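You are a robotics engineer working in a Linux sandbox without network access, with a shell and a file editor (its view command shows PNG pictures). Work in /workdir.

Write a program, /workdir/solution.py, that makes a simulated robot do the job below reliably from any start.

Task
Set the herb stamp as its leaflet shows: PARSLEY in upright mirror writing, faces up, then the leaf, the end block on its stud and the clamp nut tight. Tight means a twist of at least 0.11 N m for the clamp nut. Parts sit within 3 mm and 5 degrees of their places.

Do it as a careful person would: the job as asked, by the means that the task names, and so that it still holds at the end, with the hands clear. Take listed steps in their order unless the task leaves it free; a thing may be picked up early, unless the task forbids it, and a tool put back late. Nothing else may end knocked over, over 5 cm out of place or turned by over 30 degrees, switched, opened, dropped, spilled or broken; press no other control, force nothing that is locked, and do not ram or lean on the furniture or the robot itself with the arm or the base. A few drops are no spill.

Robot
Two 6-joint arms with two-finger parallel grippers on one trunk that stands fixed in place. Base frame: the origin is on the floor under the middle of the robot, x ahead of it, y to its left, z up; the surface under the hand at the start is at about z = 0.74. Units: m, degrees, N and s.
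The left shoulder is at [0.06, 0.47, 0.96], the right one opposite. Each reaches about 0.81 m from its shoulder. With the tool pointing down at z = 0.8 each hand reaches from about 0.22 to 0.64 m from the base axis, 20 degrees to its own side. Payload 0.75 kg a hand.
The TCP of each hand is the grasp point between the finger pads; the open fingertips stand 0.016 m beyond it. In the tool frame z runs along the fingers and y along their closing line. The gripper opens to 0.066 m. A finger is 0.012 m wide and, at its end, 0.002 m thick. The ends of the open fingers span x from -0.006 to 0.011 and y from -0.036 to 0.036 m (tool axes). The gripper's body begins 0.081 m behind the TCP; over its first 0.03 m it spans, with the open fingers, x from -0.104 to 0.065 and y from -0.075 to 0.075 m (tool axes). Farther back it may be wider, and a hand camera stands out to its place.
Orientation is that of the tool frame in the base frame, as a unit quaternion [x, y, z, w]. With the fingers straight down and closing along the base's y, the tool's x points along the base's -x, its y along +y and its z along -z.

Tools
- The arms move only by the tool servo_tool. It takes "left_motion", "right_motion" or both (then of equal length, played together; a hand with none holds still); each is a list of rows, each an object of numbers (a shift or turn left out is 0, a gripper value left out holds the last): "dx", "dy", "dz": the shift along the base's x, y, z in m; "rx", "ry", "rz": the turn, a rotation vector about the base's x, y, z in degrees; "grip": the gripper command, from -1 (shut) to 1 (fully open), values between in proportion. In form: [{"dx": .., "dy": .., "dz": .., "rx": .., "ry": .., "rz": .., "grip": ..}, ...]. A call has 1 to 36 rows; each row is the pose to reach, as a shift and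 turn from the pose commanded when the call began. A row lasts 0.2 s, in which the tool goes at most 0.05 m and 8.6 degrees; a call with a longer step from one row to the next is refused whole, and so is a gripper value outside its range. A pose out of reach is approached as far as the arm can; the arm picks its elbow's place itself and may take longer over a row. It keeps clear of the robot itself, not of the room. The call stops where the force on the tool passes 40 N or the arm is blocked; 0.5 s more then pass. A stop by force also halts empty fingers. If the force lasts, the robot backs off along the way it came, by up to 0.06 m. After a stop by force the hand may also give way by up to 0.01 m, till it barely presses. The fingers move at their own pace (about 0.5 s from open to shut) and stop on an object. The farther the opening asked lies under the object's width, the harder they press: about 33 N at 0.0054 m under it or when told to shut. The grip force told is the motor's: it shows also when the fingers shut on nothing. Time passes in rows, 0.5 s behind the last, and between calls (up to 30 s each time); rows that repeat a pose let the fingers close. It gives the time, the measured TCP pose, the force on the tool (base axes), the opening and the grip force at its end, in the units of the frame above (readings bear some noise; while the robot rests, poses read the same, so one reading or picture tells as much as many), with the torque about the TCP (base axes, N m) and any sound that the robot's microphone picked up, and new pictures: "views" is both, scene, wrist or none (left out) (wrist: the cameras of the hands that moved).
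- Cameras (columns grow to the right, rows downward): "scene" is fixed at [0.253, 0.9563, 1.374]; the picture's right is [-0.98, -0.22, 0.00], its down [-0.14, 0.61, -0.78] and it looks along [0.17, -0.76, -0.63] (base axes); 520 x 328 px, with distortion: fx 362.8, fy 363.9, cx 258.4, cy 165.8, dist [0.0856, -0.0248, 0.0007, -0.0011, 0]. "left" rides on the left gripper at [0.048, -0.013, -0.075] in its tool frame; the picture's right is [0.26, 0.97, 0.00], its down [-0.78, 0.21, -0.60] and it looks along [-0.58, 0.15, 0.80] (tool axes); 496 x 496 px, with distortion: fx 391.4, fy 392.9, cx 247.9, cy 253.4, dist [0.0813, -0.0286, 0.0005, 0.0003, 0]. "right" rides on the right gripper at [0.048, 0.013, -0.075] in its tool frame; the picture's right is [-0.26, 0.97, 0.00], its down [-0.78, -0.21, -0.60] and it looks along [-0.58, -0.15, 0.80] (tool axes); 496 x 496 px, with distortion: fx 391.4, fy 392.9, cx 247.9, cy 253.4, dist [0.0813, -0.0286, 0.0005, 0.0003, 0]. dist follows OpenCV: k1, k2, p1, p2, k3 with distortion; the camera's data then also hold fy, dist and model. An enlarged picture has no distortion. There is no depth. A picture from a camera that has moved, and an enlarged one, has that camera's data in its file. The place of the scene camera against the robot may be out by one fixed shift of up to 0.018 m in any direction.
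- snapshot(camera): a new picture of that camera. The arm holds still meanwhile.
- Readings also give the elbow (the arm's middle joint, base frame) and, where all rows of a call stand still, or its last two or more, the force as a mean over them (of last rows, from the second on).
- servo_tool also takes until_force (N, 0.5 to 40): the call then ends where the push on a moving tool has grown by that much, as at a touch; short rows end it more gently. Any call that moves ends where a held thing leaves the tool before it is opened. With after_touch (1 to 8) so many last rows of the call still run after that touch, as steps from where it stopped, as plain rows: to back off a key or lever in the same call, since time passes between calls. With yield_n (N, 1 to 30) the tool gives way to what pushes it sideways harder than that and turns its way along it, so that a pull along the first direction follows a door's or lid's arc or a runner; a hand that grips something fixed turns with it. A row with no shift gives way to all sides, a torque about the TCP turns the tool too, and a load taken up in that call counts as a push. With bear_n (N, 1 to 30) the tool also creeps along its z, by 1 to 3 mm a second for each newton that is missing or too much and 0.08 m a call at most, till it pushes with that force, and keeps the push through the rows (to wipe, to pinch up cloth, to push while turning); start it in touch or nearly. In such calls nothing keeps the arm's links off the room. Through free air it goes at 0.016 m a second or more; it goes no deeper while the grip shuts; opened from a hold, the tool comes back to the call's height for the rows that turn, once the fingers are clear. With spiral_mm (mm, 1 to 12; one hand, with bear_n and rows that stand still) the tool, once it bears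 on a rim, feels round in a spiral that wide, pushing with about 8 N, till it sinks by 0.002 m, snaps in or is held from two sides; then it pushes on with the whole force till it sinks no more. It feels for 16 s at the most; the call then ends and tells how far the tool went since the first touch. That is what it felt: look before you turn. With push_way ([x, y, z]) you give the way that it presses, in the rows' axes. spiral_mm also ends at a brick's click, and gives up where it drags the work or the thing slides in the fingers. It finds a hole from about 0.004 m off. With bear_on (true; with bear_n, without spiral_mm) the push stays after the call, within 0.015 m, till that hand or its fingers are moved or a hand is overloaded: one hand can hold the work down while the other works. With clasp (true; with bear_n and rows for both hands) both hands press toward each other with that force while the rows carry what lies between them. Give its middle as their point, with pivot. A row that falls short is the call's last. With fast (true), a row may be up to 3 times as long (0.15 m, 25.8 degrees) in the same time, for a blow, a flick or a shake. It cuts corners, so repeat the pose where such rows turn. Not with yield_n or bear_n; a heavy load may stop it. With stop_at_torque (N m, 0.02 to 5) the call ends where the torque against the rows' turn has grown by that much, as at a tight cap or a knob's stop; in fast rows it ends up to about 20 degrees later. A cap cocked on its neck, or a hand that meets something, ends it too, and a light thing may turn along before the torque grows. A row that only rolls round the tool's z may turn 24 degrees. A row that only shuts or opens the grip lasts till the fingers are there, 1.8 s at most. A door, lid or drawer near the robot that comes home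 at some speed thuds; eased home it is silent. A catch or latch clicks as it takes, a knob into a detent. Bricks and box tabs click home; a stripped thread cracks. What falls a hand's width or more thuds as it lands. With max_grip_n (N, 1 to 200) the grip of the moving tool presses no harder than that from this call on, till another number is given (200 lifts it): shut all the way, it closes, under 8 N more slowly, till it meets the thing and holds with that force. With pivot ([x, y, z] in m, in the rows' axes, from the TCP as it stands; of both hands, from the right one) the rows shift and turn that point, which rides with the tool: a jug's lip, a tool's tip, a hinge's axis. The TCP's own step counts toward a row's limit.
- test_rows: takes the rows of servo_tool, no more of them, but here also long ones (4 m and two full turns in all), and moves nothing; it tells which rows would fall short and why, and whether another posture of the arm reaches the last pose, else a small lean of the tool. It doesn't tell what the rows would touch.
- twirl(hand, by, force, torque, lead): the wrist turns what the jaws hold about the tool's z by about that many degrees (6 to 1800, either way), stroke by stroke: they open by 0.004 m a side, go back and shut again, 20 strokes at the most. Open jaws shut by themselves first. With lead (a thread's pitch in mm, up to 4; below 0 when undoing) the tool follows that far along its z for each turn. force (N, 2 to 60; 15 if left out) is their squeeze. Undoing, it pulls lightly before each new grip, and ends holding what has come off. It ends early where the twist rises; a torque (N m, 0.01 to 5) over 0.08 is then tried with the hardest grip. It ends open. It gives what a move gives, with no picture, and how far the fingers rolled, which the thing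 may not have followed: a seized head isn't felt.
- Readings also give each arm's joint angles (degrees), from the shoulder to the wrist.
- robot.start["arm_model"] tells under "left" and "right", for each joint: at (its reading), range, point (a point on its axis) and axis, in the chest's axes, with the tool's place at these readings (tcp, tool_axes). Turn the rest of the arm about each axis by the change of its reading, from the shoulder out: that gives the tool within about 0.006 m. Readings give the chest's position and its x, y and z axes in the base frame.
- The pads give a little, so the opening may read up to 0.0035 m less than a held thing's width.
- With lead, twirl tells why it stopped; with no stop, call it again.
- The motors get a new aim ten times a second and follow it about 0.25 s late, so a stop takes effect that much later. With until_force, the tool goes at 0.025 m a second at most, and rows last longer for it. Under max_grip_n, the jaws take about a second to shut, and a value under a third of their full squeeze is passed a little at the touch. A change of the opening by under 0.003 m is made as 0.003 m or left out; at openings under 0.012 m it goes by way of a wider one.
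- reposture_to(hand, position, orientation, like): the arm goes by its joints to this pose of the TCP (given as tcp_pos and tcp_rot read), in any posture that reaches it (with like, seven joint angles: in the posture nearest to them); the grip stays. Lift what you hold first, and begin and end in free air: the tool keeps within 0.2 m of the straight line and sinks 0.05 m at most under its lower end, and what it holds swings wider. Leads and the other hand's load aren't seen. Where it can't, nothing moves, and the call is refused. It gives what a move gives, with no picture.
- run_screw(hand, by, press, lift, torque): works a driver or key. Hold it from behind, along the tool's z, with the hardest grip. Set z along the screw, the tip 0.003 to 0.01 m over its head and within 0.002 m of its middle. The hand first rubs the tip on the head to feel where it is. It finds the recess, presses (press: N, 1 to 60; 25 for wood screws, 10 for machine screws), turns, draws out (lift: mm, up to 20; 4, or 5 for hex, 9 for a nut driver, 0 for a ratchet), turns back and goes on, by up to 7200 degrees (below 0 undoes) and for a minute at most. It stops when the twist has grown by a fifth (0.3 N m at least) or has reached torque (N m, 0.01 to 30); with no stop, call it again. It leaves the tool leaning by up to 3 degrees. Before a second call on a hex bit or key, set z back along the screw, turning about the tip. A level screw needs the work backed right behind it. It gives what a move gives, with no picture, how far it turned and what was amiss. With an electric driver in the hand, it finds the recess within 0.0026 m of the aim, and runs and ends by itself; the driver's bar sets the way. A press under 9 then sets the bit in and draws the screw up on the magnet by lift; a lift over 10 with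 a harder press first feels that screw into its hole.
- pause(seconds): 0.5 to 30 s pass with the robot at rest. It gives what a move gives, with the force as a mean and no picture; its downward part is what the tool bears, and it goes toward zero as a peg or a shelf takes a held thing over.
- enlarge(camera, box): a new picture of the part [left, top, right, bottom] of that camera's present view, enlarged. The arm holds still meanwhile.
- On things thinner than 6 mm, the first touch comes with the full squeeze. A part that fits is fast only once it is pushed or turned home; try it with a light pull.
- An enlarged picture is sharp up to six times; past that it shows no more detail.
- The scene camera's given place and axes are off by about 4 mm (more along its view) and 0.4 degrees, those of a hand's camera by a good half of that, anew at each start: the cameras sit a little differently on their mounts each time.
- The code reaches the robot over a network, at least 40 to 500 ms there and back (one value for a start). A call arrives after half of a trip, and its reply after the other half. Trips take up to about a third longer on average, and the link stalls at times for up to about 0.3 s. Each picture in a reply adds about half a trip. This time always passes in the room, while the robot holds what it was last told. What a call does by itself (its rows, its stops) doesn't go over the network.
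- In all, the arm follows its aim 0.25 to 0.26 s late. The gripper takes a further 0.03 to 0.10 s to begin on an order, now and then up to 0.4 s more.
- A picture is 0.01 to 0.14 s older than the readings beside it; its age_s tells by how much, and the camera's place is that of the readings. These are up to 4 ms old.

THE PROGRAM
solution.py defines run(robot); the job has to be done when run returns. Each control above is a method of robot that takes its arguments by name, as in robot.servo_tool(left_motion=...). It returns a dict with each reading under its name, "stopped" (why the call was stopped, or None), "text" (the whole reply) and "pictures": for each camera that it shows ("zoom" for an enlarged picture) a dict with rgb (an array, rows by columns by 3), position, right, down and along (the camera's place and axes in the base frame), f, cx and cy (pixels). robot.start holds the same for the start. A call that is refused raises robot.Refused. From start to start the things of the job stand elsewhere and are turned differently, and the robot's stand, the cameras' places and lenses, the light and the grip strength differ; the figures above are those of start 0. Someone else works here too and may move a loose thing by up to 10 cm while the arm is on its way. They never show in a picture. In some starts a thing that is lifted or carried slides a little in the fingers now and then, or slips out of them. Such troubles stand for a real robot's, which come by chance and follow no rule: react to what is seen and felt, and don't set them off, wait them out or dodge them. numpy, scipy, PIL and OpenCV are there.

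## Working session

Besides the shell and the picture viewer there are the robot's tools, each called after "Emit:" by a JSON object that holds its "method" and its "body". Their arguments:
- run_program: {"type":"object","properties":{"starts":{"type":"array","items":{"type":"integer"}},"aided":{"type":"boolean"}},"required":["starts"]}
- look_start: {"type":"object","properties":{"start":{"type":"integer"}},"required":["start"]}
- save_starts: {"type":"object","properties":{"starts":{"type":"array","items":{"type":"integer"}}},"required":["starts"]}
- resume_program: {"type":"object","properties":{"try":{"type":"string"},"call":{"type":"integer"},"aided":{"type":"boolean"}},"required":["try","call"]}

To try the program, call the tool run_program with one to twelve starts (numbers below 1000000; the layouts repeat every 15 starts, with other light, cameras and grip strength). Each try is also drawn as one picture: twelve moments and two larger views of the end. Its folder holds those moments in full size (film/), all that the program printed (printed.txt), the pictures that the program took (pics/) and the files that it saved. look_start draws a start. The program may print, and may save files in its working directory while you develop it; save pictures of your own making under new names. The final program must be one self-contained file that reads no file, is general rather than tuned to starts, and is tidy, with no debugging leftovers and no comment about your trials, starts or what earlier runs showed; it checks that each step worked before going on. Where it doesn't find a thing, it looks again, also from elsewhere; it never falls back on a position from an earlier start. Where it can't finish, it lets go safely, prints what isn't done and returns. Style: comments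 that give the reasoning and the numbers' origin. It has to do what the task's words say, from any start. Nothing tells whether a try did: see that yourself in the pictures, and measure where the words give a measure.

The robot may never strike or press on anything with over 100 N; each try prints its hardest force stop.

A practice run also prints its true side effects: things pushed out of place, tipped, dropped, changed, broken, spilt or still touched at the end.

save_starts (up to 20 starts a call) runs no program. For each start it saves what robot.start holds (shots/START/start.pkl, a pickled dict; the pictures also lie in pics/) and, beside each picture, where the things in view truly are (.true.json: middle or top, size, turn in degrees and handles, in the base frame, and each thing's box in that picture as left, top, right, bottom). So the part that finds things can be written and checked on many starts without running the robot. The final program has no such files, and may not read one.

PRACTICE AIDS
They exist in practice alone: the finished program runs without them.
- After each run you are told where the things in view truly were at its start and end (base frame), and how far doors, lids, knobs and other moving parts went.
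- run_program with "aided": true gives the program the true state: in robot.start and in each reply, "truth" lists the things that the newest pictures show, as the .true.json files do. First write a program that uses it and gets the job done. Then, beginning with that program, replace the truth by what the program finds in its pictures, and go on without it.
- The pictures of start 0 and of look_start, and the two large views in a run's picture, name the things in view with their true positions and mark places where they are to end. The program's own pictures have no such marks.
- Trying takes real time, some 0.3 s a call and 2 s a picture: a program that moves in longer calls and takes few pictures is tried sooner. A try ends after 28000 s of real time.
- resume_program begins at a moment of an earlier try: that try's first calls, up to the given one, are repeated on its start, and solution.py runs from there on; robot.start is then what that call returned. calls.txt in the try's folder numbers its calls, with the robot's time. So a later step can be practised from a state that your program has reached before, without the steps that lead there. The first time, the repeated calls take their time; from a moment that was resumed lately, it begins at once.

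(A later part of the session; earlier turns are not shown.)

```bash
cd /workdir && cat src/40_shapes.py src/45_find.py
```

```text
# ---------------------------------------------------------------------------------------------
# The shapes, measured in enlarged pictures. Each has its origin in the middle of its underside
# and the axes that it has in the finished stamp: x from the stud toward the P, y the letters' up.
# ---------------------------------------------------------------------------------------------

# Outlines of the raised faces as seen from above, in tenths of a millimetre; "|" begins a hole.
# T, F, V and B belong on the letter board and are here so that they aren't taken for others.
GLYPHS = {
    "P": "-51,71 -62,58 -68,39 -67,15 -59,-3 -46,-15 -24,-25 33,-25 33,-83 68,-83 68,83 -16,83 "
         "-39,78 | -31,40 -24,50 -9,55 33,55 33,3 -9,2 -16,4 -26,11 -31,18 -33,31",
    "A": "-18,84 -72,-84 -41,-84 -28,-40 28,-40 41,-84 72,-84 18,84 | 0,52 20,-14 -20,-14",
    "R": "71,83 -23,83 -45,75 -57,64 -62,53 -65,42 -65,29 -62,15 -56,4 -46,-7 -31,-13 -72,-83 "
         "-35,-83 1,-20 38,-20 38,-83 71,-83 | -29,44 -19,53 -9,55 38,55 38,8 -14,9 -22,12 -30,23",
    "S": "-41,78 -57,64 -63,55 -65,41 -33,37 -29,47 -23,53 -8,58 7,58 18,55 26,49 29,42 28,34 "
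         "25,28 16,22 -40,8 -54,1 -63,-9 -70,-23 -69,-45 -65,-58 -54,-70 -41,-77 -20,-83 17,-83 "
         "31,-80 49,-72 58,-65 65,-55 70,-39 37,-33 32,-45 25,-52 12,-57 -11,-57 -20,-56 -30,-51 "
         "-35,-45 -37,-37 -35,-28 -23,-17 31,-5 45,2 55,11 61,23 63,44 58,60 49,70 38,77 20,83 "
         "-15,84",
    "L": "62,83 26,83 26,-55 -62,-55 -62,-83 62,-83",
    "E": "-62,83 -62,55 32,55 32,14 -55,14 -55,-13 32,-13 32,-56 -68,-56 -68,-83 68,-83 68,83",
    "Y": "-72,83 -17,-14 -17,-83 17,-83 17,-14 72,83 37,83 0,13 -37,83",
    "leaf": "0,98 -22,82 -39,62 -51,37 -55,10 -51,-14 -43,-34 -29,-54 -8,-72 -8,-96 8,-96 8,-72 "
            "29,-54 43,-34 51,-14 55,10 51,37 39,62 22,82",
    "T": "-71,83 -71,55 -18,55 -18,-83 18,-83 18,55 71,55 71,83",
    "F": "-61,83 -61,55 26,55 26,5 -59,5 -59,-22 26,-22 26,-83 61,-83 61,83",
    "V": "-72,83 -16,-83 16,-83 72,83 38,83 0,-46 -38,83",
    "B": "71,83 -21,82 -41,77 -56,66 -62,50 -62,28 -52,12 -36,5 -54,-2 -67,-14 -72,-27 -71,-49 "
         "-66,-61 -58,-69 -46,-77 -19,-83 71,-83 | -36,-25 -27,-14 -12,-10 37,-11 37,-56 -18,-56 "
         "-30,-50 -36,-42 | -27,45 -18,53 -8,56 37,56 37,17 -13,17 -21,21 -27,29",
}


class Block:
    """A wooden block with a raised red face. With no name it is the bare block."""
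    stuff, symmetry, step, crease_trust = "wood", 180, 1.0, 0.3
    body, relief, rounding = 27.25, 2.5, 0.6
    low, high = np.array([-8.5, -11.0, 0.0]), np.array([8.5, 11.0, 29.75])

    def __init__(self, name=None):
        self.name = name
        self.face = np.zeros((240, 240), np.float32)
        if name is None:
            return
        rings = [np.array([p.split(",") for p in ring.split()], int)
                 for ring in GLYPHS[name].split("|")]
        cv2.fillPoly(self.face, [ring + 120 for ring in rings], 1.0)
        self.sides = []
        for number, ring in enumerate(rings):
            sign = np.sign(cv2.contourArea(ring.astype(np.float32), True)) * (-1 if number else 1)
            ring = np.c_[ring / 10, np.zeros(len(ring))]
            self.sides += [(a, b, sign * np.cross(unit(b - a), EZ))
                           for a, b in zip(ring, np.roll(ring, -1, 0))]
        self.outlines = {}

    def raised(self, xy):
        return sample(self.face, xy * 10 + 120)

    def behind_face(self, points, eye):
        way = (eye - points) / np.maximum(eye[2] - points[:, 2:], 1.0)
        rise = self.body + self.relief * np.linspace(0.2, 1, 5)[:, None, None] - points[:, 2:]
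        return (self.raised((points + way * rise)[..., :2]) > 0.5).any(0)

    def edges(self, eye, step):
        box = box_edges(self.low, (*self.high[:2], self.body), eye, step, self.rounding, 1.5)
        if self.name is None or eye[2] < self.body + self.relief:
            return box
        key = round(step, 1)
        if key not in self.outlines:
            self.outlines[key] = np.vstack([line_edge(*side, GLYPH, key) for side in self.sides])
        # Red meets wood at the top of a flank that faces away, and at the foot of one that shows.
        outline = self.outlines[key].copy()
        shows = ((eye - outline[:, :3]) * outline[:, 6:9]).sum(1) > 0
        outline[:, 2] = np.where(shows, self.body, self.body + self.relief)
        way = (eye - outline[:, :3]) / (eye[2] - outline[:, 2:3])
        beyond = outline[:, :3] + 0.5 * outline[:, 6:9] + way * (self.body - outline[:, 2:3])
        outline = outline[~self.behind_face(beyond, eye)]
        return np.vstack([box[~self.behind_face(box[:, :3], eye)], outline])


class EndBlock:
    name, stuff, symmetry, step, crease_trust = "end block", "steel", 180, 1.5, 0.5
    rounding, hole_x, hole = 0.8, -12.0, 4.75
    low, high = np.array([-26.0, -11.0, 0.0]), np.array([26.0, 11.0, 16.0])

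    def edges(self, eye, step):
        found = [box_edges(self.low, self.high, eye, step, self.rounding, 1.5)]
        for z, seen in ((0, eye[2] < -20), (self.high[2], eye[2] > self.high[2] + 20)):
            if seen:
                found.append(circle_edge(np.array([self.hole_x, 0, z]), self.hole, HOLE, step / 2))
        return np.vstack(found)


class Nut:
    stuff, symmetry, step, crease_trust = "brass", 1, 1.2, 0.5

    def __init__(self, name, radius, height, hole):
        self.name, self.radius, self.height, self.hole, self.bevel = name, radius, height, hole, 0.4
        self.low, self.high = np.array([-radius, -radius, 0]), np.array([radius, radius, height])

    def edges(self, eye, step):
        return np.vstack([cylinder_edges(0, self.radius, 0, self.height, self.bevel, eye, step),
                          circle_edge(EZ * self.height, self.hole, CREASE, step)])


class Holder:
    name, stuff, symmetry, step, crease_trust = "holder", "brass", 180, 2.0, 0.7
    half_length, half_width, rim, floor = 103.0, 19.0, 16.0, 8.0
    channel_x0, channel_x1, channel_half = -97.3, 93.0, 11.4
    stud_x, stud_radius, stud_top = -83.0, 4.0, 35.0
    low, high = np.array([-103.0, -19.0, 0.0]), np.array([103.0, 19.0, 16.0])

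    def edges(self, eye, step):
        size = np.array([self.half_length, self.half_width, self.rim])
        outer = box_edges(size * (-1, -1, 0), size, eye, step, trim=4.0)
        found = [outer[np.abs(outer[:, 5]) < 0.5]]
        ring = np.array([[self.channel_x0, -self.channel_half, 0], [self.channel_x1, -self.channel_half, 0],
                         [self.channel_x1, self.channel_half, 0], [self.channel_x0, self.channel_half, 0]])
        for a, b in zip(ring, np.roll(ring, -1, 0)):
            inward = np.cross(EZ, unit(b - a))
            # Only a wall that faces the eye makes edges: rim and floor have the same sheen.
            if (eye - a) @ inward > 0.04 * np.linalg.norm(eye - (a + b) / 2):
                found += [line_edge(a + EZ * z, b + EZ * z, inward, CREASE, step)
                          for z in (self.rim, self.floor)]
        found = np.vstack(found)
        reach = np.array([self.stud_radius, self.stud_radius, 0])
        foot = np.array([self.stud_x, 0, self.floor])
        found = found[~behind_box(found[:, :3], eye, foot - reach, foot + reach + EZ * (self.stud_top - self.floor))]
        stud = cylinder_edges(self.stud_x, self.stud_radius, self.floor, self.stud_top - 1, 0.5, eye, step / 2)
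        stud[:, 9] = STUD
        return np.vstack([found, stud[stud[:, 2] > self.floor + 1]])


BLOCKS = {name: Block(name) for name in GLYPHS}
BARE_BLOCK, END_BLOCK, HOLDER = Block(), EndBlock(), Holder()
# The clay extruder's thumb nuts look alike but are larger.
NUT, THUMB_NUT = Nut("clamp nut", 13.0, 12.0, 5.2), Nut("thumb nut", 14.0, 15.0, 5.2)


# ---------------------------------------------------------------------------------------------
# Finding things in pictures
# ---------------------------------------------------------------------------------------------

class Grid:
    """A level raster over the table: columns run along x, rows along y."""

    def __init__(self, low, high, scale):
        self.low, self.scale = np.array(low[:2], float), scale
        self.xy = np.dstack(np.meshgrid(*(np.arange(a, b + 1e-6, 1 / scale)
                                          for a, b in zip(low[:2], high[:2]))))

    def points(self, z):
        return np.dstack([self.xy, np.full(self.xy.shape[:2], z)])

    def cells(self, points):
        return (np.asarray(points)[..., :2] - self.low) * self.scale

    def lay(self, view, image, z):
        """The view's image, laid on the level z."""
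        shrink = view.scale_at(self.points(z).mean((0, 1))) / self.scale
        return sample(blur(image, 0.4 * shrink) if shrink > 1.5 else image, view.project(self.points(z)))


def around(point, radius, scale):
    return Grid(np.asarray(point[:2]) - radius, np.asarray(point[:2]) + radius, scale)


def paint(image, cells, value):
    cv2.fillConvexPoly(image, cv2.convexHull(np.round(cells).astype(np.int32)), float(value))


def correlation(a, b):
    a, b = a - a.mean(), b - b.mean()
    return float(a @ b / (np.linalg.norm(a) * np.linalg.norm(b) + 1e-6))


def face_likeness(view, block, pose):
    """How well the red in the picture matches the block's glyph, from -1 to 1."""
    spots = Grid((-8, -10.5), (8, 10.5), 3.0).points(block.body)
    red = block.behind_face(spots.reshape(-1, 3), apply(inverse(pose), view.eye))
    red = np.maximum(red.reshape(spots.shape[:2]), block.raised(spots[..., :2]))
    red = blur(red, 3.0 * max(1.0 / view.scale_at(pose[:3, 3]), 0.2))
    shown = view.shows(apply(pose, spots))
    if shown.mean() < 0.6:
        return 0.0
    return correlation(red[shown], sample(view.map("r-g"), view.project(apply(pose, spots)))[shown])


class FaceReader:
    """Tells which glyph a red patch is, by trying each in every turn."""
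    scale, radius, play = 1.5, 14, 2

    def __init__(self):
        self.tries = list(itertools.product(BLOCKS.values(), range(0, 360, 10)))
        spots = around((0, 0), self.radius, self.scale).xy
        turned = [spots @ turn(EZ * yaw)[:2, :2] for _, yaw in self.tries]
        self.glyphs = np.array([blur(block.raised(xy), 0.8) for (block, _), xy in zip(self.tries, turned)])
        self.tops = np.array([(np.abs(xy) < (8.5, 11.5)).all(2).ravel() for xy in turned], np.float32)

    def guesses(self, view, point):
        """The likeliest blocks and poses, for a glyph whose flanks' middle is about at point."""
        grid = around(point, self.radius + self.play, self.scale)
        windows = np.lib.stride_tricks.sliding_window_view(
            grid.lay(view, view.map("r-g"), point[2]), self.glyphs.shape[1:])
        flat = windows.reshape(-1, self.tops.shape[1])
        # Seen aslant, the red flanks widen the strokes.
        slant = (view.eye - point)[1::-1] / (view.eye[2] - point[2]) * Block.relief / 2 * self.scale
        glyphs = np.max([np.roll(self.glyphs, np.round(k * slant).astype(int), (1, 2))
                         for k in (-1, 0, 1)], 0).reshape(len(self.tries), -1)
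        area = self.tops.sum(1, keepdims=True)
        glyphs = unit(self.tops * (glyphs - (glyphs * self.tops).sum(1, keepdims=True) / area))
        spread = self.tops @ flat.T ** 2 - (self.tops @ flat.T) ** 2 / area
        scores = glyphs @ flat.T / np.sqrt(np.maximum(spread, 0) + 0.1)
        taken = []
        for k in np.argsort(-scores.max(1)):
            block, yaw = self.tries[k]
            if scores[k].max() < max(0.5, scores.max() - 0.12) or len(taken) == 3:
                return
            if not any(block is b and abs(wrap(yaw - y)) < 45 for b, y in taken):
                taken.append((block, yaw))
                row, column = np.unravel_index(scores[k].argmax(), windows.shape[:2])
                x, y = point[:2] + np.array([column, row]) / self.scale - self.play
                yield block, frame(turn(EZ * yaw), (x, y, point[2] - Block.body - Block.relief / 2))

    def standing_blocks(self, view):
        """Fits of the blocks that stand face up in the view."""
        found = []
        for pixels in blobs(view.map("red") * view.clear > 0.35):
            point = view.on_level(pixels.mean(0), TABLE + 30)
            size = np.ptp(view.on_level(pixels, TABLE + 30), axis=0)[:2]
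            if not 9 < size.max() < 34 or view.eye[2] - point[2] < 0.5 * np.linalg.norm(view.eye - point):
                continue
            # The middle of a glyph's convex hull is close to the middle of its block.
            hull = cv2.moments(cv2.convexHull(pixels.astype(np.float32)))
            if hull["m00"] < 20:
                continue
            point = view.on_level(np.array([hull["m10"], hull["m01"]]) / hull["m00"], TABLE + 30)
            fits = []
            for block, pose in self.guesses(view, point):
                patch = view.patch(point - 12 * EZ, 34, np.clip(1.5 * view.scale_at(point), 2, 4))
                fits.append(fit_shape(patch, block, pose, (10, 10, 8, 3, 3, 10), reach=4.0))
                fits[-1].merit = face_likeness(view, block, fits[-1].pose)
            found += sorted(fits, key=lambda fit: -fit.merit)[:1]
        return found


def edge_field(rgb):
    """The picture's edges, as cosine and sine of twice their direction, at most 1 strong."""
    colour = np.log(blur(rgb, 0.8) + 20) @ CHANNELS
    dx, dy = (cv2.Sobel(colour, -1, *d) / 4 for d in ((1, 0), (0, 1)))
    field = np.dstack([(dx * dx - dy * dy).sum(2), (2 * dx * dy).sum(2)])
    return field / ((dx * dx + dy * dy).sum(2, keepdims=True) + 0.07 ** 2)


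def shown_on(view, grid, z):
    """Where the view shows the level z, and steeply enough to be of use."""
    way = unit(view.eye - grid.points(z))
    return cv2.erode(grid.lay(view, view.clear, z), disc(2)) * ramp(way[..., 2], 0.45, 0.6)


def search(view, shape, rest, near, radius, count, taken=()):
    """The poses (rest, turned and shifted) near a point where the view best shows the top face."""
    edges = shape.edges(apply(inverse(rest), 1e4 * EZ), 0.5)
    points, outward = apply(rest, edges[:, :3]), edges[:, 6:9] @ rest[:3, :3].T
    z = np.median(points[:, 2])
    level = (np.abs(points[:, 2] - z) < 1) & (edges[:, 9] != HOLE)
    points, outward = points[level] * (1, 1, 0), outward[level]
    reach = np.linalg.norm(points, axis=1).max()
    rough = around(near, radius + reach + 8, 0.2)
    shown = rough.xy[shown_on(view, rough, z) > 0.3]
    if len(shown) < 20:
        return []
    grid = Grid(shown.min(0) - 15, shown.max(0) + 15, 0.7 if reach < 50 else 0.4)
    # The top has its outline's edges, is of the right stuff, and is plain within.
    field = edge_field(grid.lay(view, view.rgb, z))
    fill = 0.4 * (grid.lay(view, view.map(shape.stuff), z) - 1) - 0.4 * np.linalg.norm(field, axis=2)
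    maps = cv2.split(np.dstack([field, fill + 0.15]) * shown_on(view, grid, z)[..., None])
    half, scores = int(reach * grid.scale) + 2, []
    yaws = np.arange(0, shape.symmetry, np.degrees(2.5 / grid.scale / reach))
    for yaw in yaws:
        cells = np.round((points @ turn(EZ * yaw).T)[:, :2] * grid.scale).astype(np.int32) + half
        angle = 2 * (np.arctan2(outward[:, 1], outward[:, 0]) + np.radians(yaw))
        cosine, sine, inside = np.zeros((3, 2 * half + 1, 2 * half + 1), np.float32)
        np.add.at(cosine, (cells[:, 1], cells[:, 0]), np.cos(angle) / len(cells))
        np.add.at(sine, (cells[:, 1], cells[:, 0]), np.sin(angle) / len(cells))
        paint(inside, cells, 1)
        inside = cv2.erode(inside, disc(2))
        scores.append(sum(cv2.filter2D(image, -1, kernel, borderType=cv2.BORDER_CONSTANT)
                          for image, kernel in zip(maps, (cosine, sine, inside / inside.sum()))))
    best, turns, found = np.max(scores, 0), np.argmax(scores, 0), []
    best[np.linalg.norm(grid.xy - near[:2], axis=2) > radius] = 0
    for point in taken:
        best[np.linalg.norm(grid.xy - point[:2], axis=2) < 18] = 0
    while len(found) < count and best.max() > 0.2:
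        cell = np.unravel_index(best.argmax(), best.shape)
        found.append(frame(turn(EZ * yaws[turns[cell]]), (*grid.xy[cell], 0)) @ rest)
        best[np.linalg.norm(grid.xy - grid.xy[cell], axis=2) < 6] = 0
    return found


def resting(shape, up, level=TABLE):
    """The shape's pose over the origin when its direction up points upward."""
    R = turn(swing(up, EZ) if up[2] > -0.5 else 180 * EX)
    box = corners(shape.low, shape.high) @ R.T
    return frame(R, (*-box.mean(0)[:2], level - box[:, 2].min()))


def middle_of(shape, pose):
    return apply(pose, (shape.low + shape.high) / 2)


def close_up(view, shape, pose, margin=15):
    """The part of the view round the shape, enlarged so that its edges are a few pixels wide."""
    middle = middle_of(shape, pose)
    if shape is HOLDER:
        return view
    return view.patch(middle, np.linalg.norm(shape.high - shape.low) / 2 + margin,
                      np.clip(1.5 * view.scale_at(middle), 1.5, 4.5))


def track(view, shape, pose, slack, radius, screens=()):
    """The best fit of a shape that may have shifted by up to radius from that pose."""
    patch, middle = close_up(view, shape, pose, radius + 8), middle_of(shape, pose)
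    edges, _ = seen_edges(patch, shape, pose, 1.5 * shape.step, screens)
    starts = [pose]
    if len(edges) >= 12:
        points, _, normal = edges_in_picture(patch, pose, edges)
        twice = np.c_[normal[:, 0] ** 2 - normal[:, 1] ** 2, 2 * normal.prod(1)]
        field = blur(edge_field(patch.rgb) * patch.clear[..., None], 1.5)
        across = turn(swing(view.pose[:3, 2], middle - view.eye)) @ view.pose[:3, :2]
        shifts = around((0, 0), radius, 1.6).xy.reshape(-1, 2) @ across.T
        scores = (sample(field, patch.project(points + shifts[:, None])) * twice).sum((1, 2))
        for _ in range(3):
            best = shifts[scores.argmax()]
            scores[np.linalg.norm(shifts - best, axis=1) < 2.5] = -np.inf
            starts.append(shift(*best) @ pose)
    fits = [fit_shape(patch, shape, start, slack, pose, screens=screens) for start in starts]
    return max(fits, key=lambda fit: fit.support * min(fit.seen, 0.5 + 0.2 * fit.seen))
```

```bash
cd /workdir && cat src/50_arm.py src/60_hand.py src/65_calibrate.py
```

```text
# ---------------------------------------------------------------------------------------------
# The arms
# ---------------------------------------------------------------------------------------------

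DOWN = np.diag([-1.0, 1.0, -1.0])
# Link lengths and joint ranges from robot.start["arm_model"]. The joints are: base, shoulder,
# elbow, forearm roll, wrist pitch and tool roll, the three rolls signed alike for both arms.
ELBOW, FOREARM, HAND = np.array([59.55, 0.0, 300.0]), 300.0, 199.8
UPPER_ARM = np.linalg.norm(ELBOW)
STRAIGHT = turn(EY * 90)
JOINT_LOW = np.array([-172, -100, 22, -110, 6, -172])
JOINT_HIGH = np.array([172, 71, 170, 110, 124, 172])
FULL_OPENING = 66.0


def tool(position, yaw, lean=(0, 0, 0)):
    """Fingers down with the camera looking toward yaw, then leant by that rotation vector."""
    return frame(turn(lean) @ turn(EZ * yaw) @ DOWN, position)


def yaw_of(T):
    upright = turn(swing(T[:3, 2], -EZ)) @ T[:3, :3]
    return heading(-upright[:, 0])


class Arm:
    """One arm. It moves by its joints, as each has its own dead band to be made up for."""

    def __init__(self, robot, side):
        self.robot, self.side = robot, side
        model = robot.start["arm_model"][side]
        self.shoulder = 1000 * (np.array(robot.start["chest position"]) + model["point"][1])
        self.signs = np.array([model["axis"][0][2], 1, 1, model["axis"][0][2], 1, model["axis"][0][2]])
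        # A joint comes to rest short of its command by sag + friction when it has gone up, and
        # by sag - friction when it has gone down. Both are learnt from move to move.
        self.lags = np.array([[0, 0.33], [-0.5, 0.68], [-0.3, 0.45], [0, 0.12], [-0.3, 0.12], [0, 0.3]])
        self.doubt = np.tile(np.diag([0.3 ** 2, 0.08 ** 2]), (6, 1, 1))
        # What has to be added to the joints' readings to give their true angles.
        self.offsets = np.zeros(6)
        self.read(robot.start)
        self.forget_command()

    def forward(self, q):
        R = turn(EZ * q[0]) @ turn(EY * q[1])
        p = self.shoulder + R @ ELBOW
        R = R @ turn(EY * (q[2] - 90))
        p = p + R[:, 0] * FOREARM
        R = R @ turn(EX * q[3]) @ turn(EY * q[4]) @ turn(EX * q[5])
        return frame(R @ STRAIGHT, p + R[:, 0] * HAND)

    def backward(self, T):
        """The joint angles for that pose, or None beyond the arm's length."""
        wrist = T[:3, 3] - HAND * T[:3, 2] - self.shoulder
        out, far = np.hypot(*wrist[:2]), np.linalg.norm(wrist)
        if not 50 < far < UPPER_ARM + FOREARM:
            return None
        rise = np.arctan2(wrist[2], out) + np.arccos(
            (UPPER_ARM ** 2 + far ** 2 - FOREARM ** 2) / (2 * UPPER_ARM * far))
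        shoulder = np.degrees(np.arctan2(ELBOW[2], ELBOW[0]) - rise)
        pitch = heading((out - UPPER_ARM * np.cos(rise), UPPER_ARM * np.sin(rise) - wrist[2]))
        hand = (turn(EZ * heading(wrist)) @ turn(EY * pitch)).T @ T[:3, :3] @ STRAIGHT.T
        return np.array([heading(wrist), shoulder, pitch + 90 - shoulder,
                         heading((-hand[2, 0], hand[1, 0])),
                         heading((hand[0, 0], np.hypot(hand[0, 1], hand[0, 2]))),
                         heading((hand[0, 2], hand[0, 1]))])

    def spare(self, T):
        """How many degrees the tightest joint has left at that pose; below 0 out of reach."""
        q = self.backward(T)
        if q is None:
            return -99.0
        return float(np.minimum(q - self.offsets - JOINT_LOW, JOINT_HIGH - q + self.offsets).min())

    def bearing(self, point):
        return heading(point[:2] - self.shoulder[:2])

    def read(self, reply):
        """The angles read to 0.1 degree only; the TCP's place, read to 0.1 mm, refines them."""
        q = np.delete(reply[self.side + "_joint angles"], 2) * self.signs
        here = self.forward(q)[:3, 3]
        slope = np.stack([self.forward(q + 0.01 * e)[:3, 3] - here for e in np.eye(6)], 1) * 100
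        miss = 1000 * np.array(reply[self.side + "_tcp_pos"]) - here
        self.joints = q + slope.T @ np.linalg.solve(slope @ slope.T + 9 * np.eye(3), miss)
        self.pose = self.forward(self.joints + self.offsets)
        self.opening = 1000 * reply[self.side + "_gripper_width"]
        self.squeeze = reply[self.side + "_grasp_force"]
        self.force = np.array(reply[self.side + "_wrist_force"])
        self.reply = reply

    def forget_command(self):
        """The robot has set its command itself: after a stop, to where the arm is."""
        self.command, self.aim, self.sure = self.forward(self.joints), self.pose, False

    def renew_command(self):
        """Rows go on from the last command, but this call takes a pose in the base frame.
        It needs free air."""
        T = self.forward(self.joints + self.lags[:, 0])
        self.read(self.robot.reposture_to(
            hand=self.side, position=(T[:3, 3] / 1000).tolist(),
            orientation=Rotation.from_matrix(T[:3, :3]).as_quat().tolist(),
            like=list(self.reply[self.side + "_joint angles"])))
        self.command, self.aim, self.sure = T, self.pose, True

    def route(self, start, end, pace):
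        """Poses about pace apart. They swing round the shoulder, so they stay within reach."""
        ends = []
        for T in (start, end):
            out = T[:3, 3] - self.shoulder
            back = turn(-EZ * heading(out))
            roll = self.backward(T)[5]
            ends.append(np.r_[heading(out), np.hypot(*out[:2]), T[2, 3],
                              wrap(yaw_of(T) - heading(out) + roll) - roll,
                              back @ swing(-EZ, T[:3, 2])])
        change = ends[1] - ends[0]
        length = np.linalg.norm([np.radians(change[0]) * max(e[1] for e in ends), *change[1:3]])
        angle = abs(change[0] + change[3]) + np.linalg.norm(change[4:]) + 0.5 * abs(change[0])
        count = int(max(length / pace, angle / min(7.0, pace), 1) + 0.999)
        # The last step is split, as the soft arm overshoots when it is stopped abruptly.
        for k in [*range(1, count), *([count - 0.4, count - 0.1] if length > 12 else []), count]:
            bearing, out, z, yaw, *lean = ends[0] + change * k / count
            about = turn(EZ * bearing)
            place = self.shoulder * (1, 1, 0) + about @ (out, 0, z)
            yield tool(place, bearing + yaw, about @ lean)

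    def passable(self, *poses):
        """Whether the route through the poses stays within reach and needs no wrist flip."""
        if min(self.spare(T) for T in poses) < -4:
            return False
        route = [poses[0]] + [T for a, b in zip(poses, poses[1:]) for T in self.route(a, b, 40)]
        if min(self.spare(T) for T in route[1:]) < min(0.5, self.spare(poses[0])):
            return False
        return np.abs(np.diff([self.backward(T) for T in route], axis=0)).max() < 35

    def move(self, *targets, pace=30.0, opening=None, touching=False, **options):
        """Goes through the targets. While touching, it goes on from its last aim, which may lie
        inside what it touches, and learns nothing from where it ends."""
        start, before = (self.aim if touching else self.pose), self.joints
        last, way, commands = self.backward(start), np.zeros(6), []
        for target in targets:
            for T in self.route(start, target, pace):
                q = self.backward(T)
                way = np.where(np.abs(q - last) > 0.04, np.sign(q - last), way)
                last = np.where(np.abs(q - last) > 0.04, q, last)
                resting = q - self.offsets + self.lags[:, 0]
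                commands.append(resting + way * self.lags[:, 1])
            start = target
        pushed = commands[-1]
        # Taking the push off again stops the joints from creeping on.
        commands += [pushed] * 2 + [pushed if touching else resting]
        self.aim = start
        stopped = self.send([self.forward(c) for c in commands], opening, **options)
        # A miss of over a centimetre is no dead band: the robot has changed its command.
        self.sure &= touching or np.linalg.norm(self.pose[:3, 3] - start[:3, 3]) < 12
        if self.sure and not touching:
            self.learn(pushed - self.joints, self.joints - before, way)
        return stopped

    def learn(self, lag, went, way):
        """One Kalman step for each joint that was driven to the edge of its dead band."""
        self.doubt[:, 0, 0] += np.minimum(0.015 * np.abs(went).max(), 0.25) ** 2 + 0.01 ** 2
        self.doubt[:, 1, 1] += 0.01 ** 2
        for j in np.flatnonzero(way):
            row = np.array([1.0, way[j]])
            gain = self.doubt[j] @ row / (row @ self.doubt[j] @ row + 0.12 ** 2)
            self.lags[j] += gain * np.clip(lag[j] - row @ self.lags[j], -1, 1)
            self.doubt[j] -= np.outer(gain, row @ self.doubt[j])
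        self.lags[:, 1] = np.clip(self.lags[:, 1], 0.03, 1.2)

    def send(self, poses, opening=None, views="none", **options):
        """Commands the poses, a row each, and returns why the robot stopped, if it did."""
        steps, last = [], self.command
        for T in poses:
            # A row may go 50 mm and 8.6 degrees at most.
            spin = rotvec_of(T[:3, :3] @ last[:3, :3].T)
            count = int(max(np.linalg.norm(T[:3, 3] - last[:3, 3]) / 48, np.linalg.norm(spin) / 8.3)) + 1
            steps += [frame(turn(spin * k / count) @ last[:3, :3],
                            last[:3, 3] + (T[:3, 3] - last[:3, 3]) * k / count)
                      for k in range(1, count + 1)]
            last = T
        while steps:
            # Twenty rows keep a call's whole turn below 180 degrees.
            part, steps = steps[:20], steps[20:]
            rows = [dict(zip(("dx", "dy", "dz", "rx", "ry", "rz"), map(float, np.r_[
                (T[:3, 3] - self.command[:3, 3]) / 1000, rotvec_of(T[:3, :3] @ self.command[:3, :3].T)])))
                for T in part]
            if opening is not None:
                rows[0]["grip"] = 2 * opening / FULL_OPENING - 1
            self.read(self.robot.servo_tool(**{self.side + "_motion": rows},
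                                            views="none" if steps else views, **options))
            self.command = part[-1]
            if self.reply["stopped"]:
                self.forget_command()
                return self.reply["stopped"]
        return None

    def grip(self, opening, **options):
        self.send([self.command] * 3, opening, **options)


# ---------------------------------------------------------------------------------------------
# The hand and its camera
# ---------------------------------------------------------------------------------------------

# A finger's outline in the tool's axes, measured in the hand's pictures, y from its inner face:
# the corners of its tip, and the directions of the two edges that run back from there.
TIP_NEAR, TIP_FAR = np.array([9.1, 0.1, 16.5]), np.array([-0.7, 0.0, 16.2])
TIP_OUTER = TIP_NEAR + (0, 1.6, 0)
BACK_NEAR, BACK_FAR = np.array([0.21, 0.40, -1.0]), np.array([-0.35, 0.10, -1.0])
# The underside of a carried thing clears the blocks on the board and in the holder (38 mm).
CARRY = TABLE + 52
# At this height the hand passes over everything on the table, and sees a good part of it.
HIGH = TABLE + 240


def on_both_fingers(points, opening):
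    return [(np.asarray(points, float) + (0, opening / 2, 0)) * (1, side, 1) for side in (1, -1)]


class OpenFingers:
    step, crease_trust = 1.0, 1.0

    def edges(self, eye, step):
        one = np.vstack([line_edge(TIP_NEAR - EX, TIP_FAR + EX, -EY, RIM, 0.7),
                         line_edge(TIP_OUTER + 3 * BACK_NEAR, TIP_OUTER + 18 * BACK_NEAR, EX, RIM, 1),
                         line_edge(TIP_FAR + 2 * BACK_FAR, TIP_FAR + 30 * BACK_FAR, -EY, RIM, 2)])
        one[:, 1] += FULL_OPENING / 2
        return np.vstack([one, one * (1, -1, 1, 1, -1, 1, 1, -1, 1, 1)])


class Hand(Arm):
    """An arm with its camera."""

    def __init__(self, robot, side):
        super().__init__(robot, side)
        camera = robot.start["pictures"][side]
        axes = np.array([camera["right"], camera["down"], camera["along"]]).T
        self.mount = inverse(self.pose) @ frame(Rotation.from_matrix(axes).as_matrix(),
                                                1000 * np.array(camera["position"]))
        self.f, self.centre, self.size = camera["f"], (camera["cx"], camera["cy"]), camera["rgb"].shape[1::-1]
        lens = [np.array([[self.f, 0, camera["cx"]], [0, fy, camera["cy"]], [0, 0, 1]])
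                for fy in (camera.get("fy", self.f), self.f)]
        self.straighten = cv2.initUndistortRectifyMap(
            lens[0], np.array(camera.get("dist", np.zeros(5))), None, lens[1], self.size, cv2.CV_32FC1)
        self.inside = cv2.erode(cv2.remap(np.ones(self.size[::-1], np.float32), *self.straighten,
                                          cv2.INTER_NEAREST), disc(2), borderValue=0)
        self.gains = np.ones(3, np.float32)
        # The thing in the fingers, its pose in the tool's axes, and the opening that frees it.
        self.held, self.hold, self.room = None, None, FULL_OPENING

    def shut(self):
        self.grip(0)

    def raised(self, T):
        """The pose, lifted till a held thing or the empty fingertips pass over all that lies about."""
        if self.held:
            lack = CARRY - apply(T @ self.hold, corners(self.held.shape.low, self.held.shape.high))[:, 2].min()
        else:
            lack = CARRY + 15 - apply(T, TIP_FAR)[2]
        return shift(z=max(lack, 0)) @ T

    def tucked(self, T):
        """The pose high up and close in, in line with T, from which the arm gets anywhere."""
        bearing, roll = self.bearing(T[:3, 3]), np.clip(self.backward(T)[5], -160, 160)
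        return tool(self.shoulder * (1, 1, 0) + turn(EZ * bearing) @ (360, 0, HIGH), bearing - roll)

    def travel(self, target, opening=None):
        """Goes to the target from free air. It stays low only between two low poses, which lie
        among the job's flat parts: the clay extruder beside them is tall."""
        if self.spare(target) < 0.5:
            raise Trouble("a pose is out of reach")
        for _ in range(2):
            if not self.sure:
                self.renew_command()
            high = [int(T[2, 3] > HIGH - 40) for T in (self.pose, target)]
            start, end = self.raised(self.pose), self.raised(target)
            tucked = [self.tucked(self.pose), self.tucked(target)]
            ways = [[start, end]] * (high[0] == high[1]) + [
                [start, *tucked[high[0]:2 - high[1]], end], [start, *tucked, end], tucked]
            ways = [[T for T in way if min(np.linalg.norm(T - U) for U in (self.pose, target)) > 3] + [target]
                    for way in ways]
            way = next((way for way in ways if self.passable(self.pose, *way)), None)
            if way is None:
                raise Trouble("there is no way to a pose")
            if stopped := self.move(*way, opening=opening):
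                raise Trouble(stopped)
            if self.sure:
                return

    def clear_of_fingers(self, opening, margin=2):
        """Which pixels show the room."""
        hidden, lens = np.zeros(self.size[::-1], np.uint8), View(None, self.f, self.centre, self.mount, None)
        outline = [TIP_NEAR, TIP_FAR, TIP_OUTER, TIP_OUTER + 75 * BACK_NEAR, TIP_FAR + 75 * BACK_FAR,
                   TIP_FAR + 75 * BACK_FAR + (20, 25, 0)]
        for finger in on_both_fingers(outline, opening):
            cv2.fillConvexPoly(hidden, cv2.convexHull(np.round(lens.project(finger)).astype(np.int32)), 1)
        return self.inside * (1 - cv2.dilate(hidden, disc(margin)))

    def shoot(self):
        """A picture without distortion, with the joints' readings and the opening at the time."""
        self.send([self.command], views="wrist")
        rgb = self.reply["pictures"][self.side]["rgb"].astype(np.float32)
        return np.clip(cv2.remap(rgb, *self.straighten, cv2.INTER_CUBIC), 0, 255), self.joints, self.opening

    def develop(self, shot):
        rgb, joints, opening = shot
        view = View(rgb * self.gains, self.f, self.centre,
                    self.forward(joints + self.offsets) @ self.mount, self.clear_of_fingers(opening))
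        view.hand, view.joints = self, joints
        return view

    def look(self):
        return self.develop(self.shoot())

    def calibrate_camera(self, shots):
        """Takes the white balance from the grey table and the camera's seat from the open fingers.

        In the mean of several pictures the room blurs away and the fingers stay sharp."""
        mean = np.mean([shot[0] for shot in shots], axis=0)
        table = np.median(mean[:self.size[1] // 2][self.clear_of_fingers(FULL_OPENING, 20)[:self.size[1] // 2] > 0], axis=0)
        self.gains = (table.mean() / table).astype(np.float32)
        view, fingers = View(mean, self.f, self.centre, self.mount, self.inside), OpenFingers()
        light = blur(np.log(mean.mean(2) + 10), 2.0)

        def contrast(pose):
            _, uv, normal = edges_in_picture(view, pose, edges)
            return np.tanh(2 * (sample(light, uv + 3 * normal) - sample(light, uv - 3 * normal))).sum()

        # The seat differs by a few millimetres from the one that is told.
        edges, span = fingers.edges(None, None), np.arange(-9, 9.1, 1.0)
        tries = (frame(None, self.mount[:3, :3] @ d) for d in itertools.product(span, span, span[::3]))
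        fit = fit_shape(view, fingers, max(tries, key=contrast), (5, 5, 5, 0.2, 0.2, 0.2), reach=6.0)
        self.mount = inverse(fit.pose) @ self.mount
        return fit.support > 0.5


class Calibration:
    """Finds what the joints' readings are off by, from blocks that were seen from several places.

    A block that has not moved must come out at one place, at its known height, in every view."""
    # The task gives 2 to 6 degrees for the hand; most of that is in the wrist's soft joints.
    spread = np.array([1.2, 1.0, 1.0, 3.0, 3.0, 1.5])

    def __init__(self, hands):
        self.hands, self.sightings = hands, []

    def add(self, view, fit, landmark):
        top = apply(fit.pose, EZ * Block.body)
        self.sightings.append((view.hand, view.joints, apply(inverse(view.pose), top), landmark))

    def solve(self):
        landmarks = list(dict.fromkeys(sighting[3] for sighting in self.sightings))
        size = 12 + 3 * len(landmarks)
        for width in (30.0, 10.0, 4.0, 3.0, 3.0):
            places, slopes, sharpness = [], [], []
            for hand, joints, seen, _ in self.sightings:
                q = joints + hand.offsets
                camera = hand.forward(q) @ hand.mount
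                places.append(apply(camera, seen))
                slopes.append(np.stack([apply(hand.forward(q + 0.01 * e) @ hand.mount, seen) - places[-1]
                                        for e in np.eye(6)], 1) * 100)
                # A block's direction is known far better than its distance.
                way, far = unit(places[-1] - camera[:3, 3]), np.linalg.norm(seen)
                along = np.outer(way, way)
                sharpness.append((np.eye(3) - along) / (0.6 + 0.002 * far) + along / (0.6 + 0.02 * far))
            middles = {mark: np.median([p for p, s in zip(places, self.sightings) if s[3] == mark], axis=0)
                       for mark in landmarks} if width == 30.0 else middles
            normal, pull = np.zeros((size, size)), np.zeros(size)

            def count(rows, miss):
                weight = 1 / (1 + miss @ miss / width ** 2)
                normal[...] += weight * rows.T @ rows
                pull[...] -= weight * rows.T @ miss

            for (hand, _, _, mark), place, slope, sharp in zip(self.sightings, places, slopes, sharpness):
                rows, h, m = np.zeros((3, size)), 6 * self.hands.index(hand), 12 + 3 * landmarks.index(mark)
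                rows[:, h:h + 6], rows[:, m:m + 3] = slope, -np.eye(3)
                count(sharp @ rows, sharp @ (place - middles[mark]))
            for k, mark in enumerate(landmarks):
                level, doubt = mark.level
                count(np.eye(size)[None, 14 + 3 * k] / doubt, (middles[mark][2:] - level - Block.body) / doubt)
            prior = np.r_[1 / self.spread ** 2, 1 / self.spread ** 2, np.full(size - 12, 1e-6)]
            pull[:12] -= prior[:12] * np.r_[self.hands[0].offsets, self.hands[1].offsets]
            covariance = np.linalg.inv(normal + np.diag(prior))
            step = covariance @ pull
            for k, hand in enumerate(self.hands):
                hand.offsets = hand.offsets + step[6 * k:6 * k + 6]
                hand.offset_doubt = covariance[6 * k:6 * k + 6, 6 * k:6 * k + 6]
            middles = {mark: middles[mark] + step[12 + 3 * k:15 + 3 * k] for k, mark in enumerate(landmarks)}
        return middles
```

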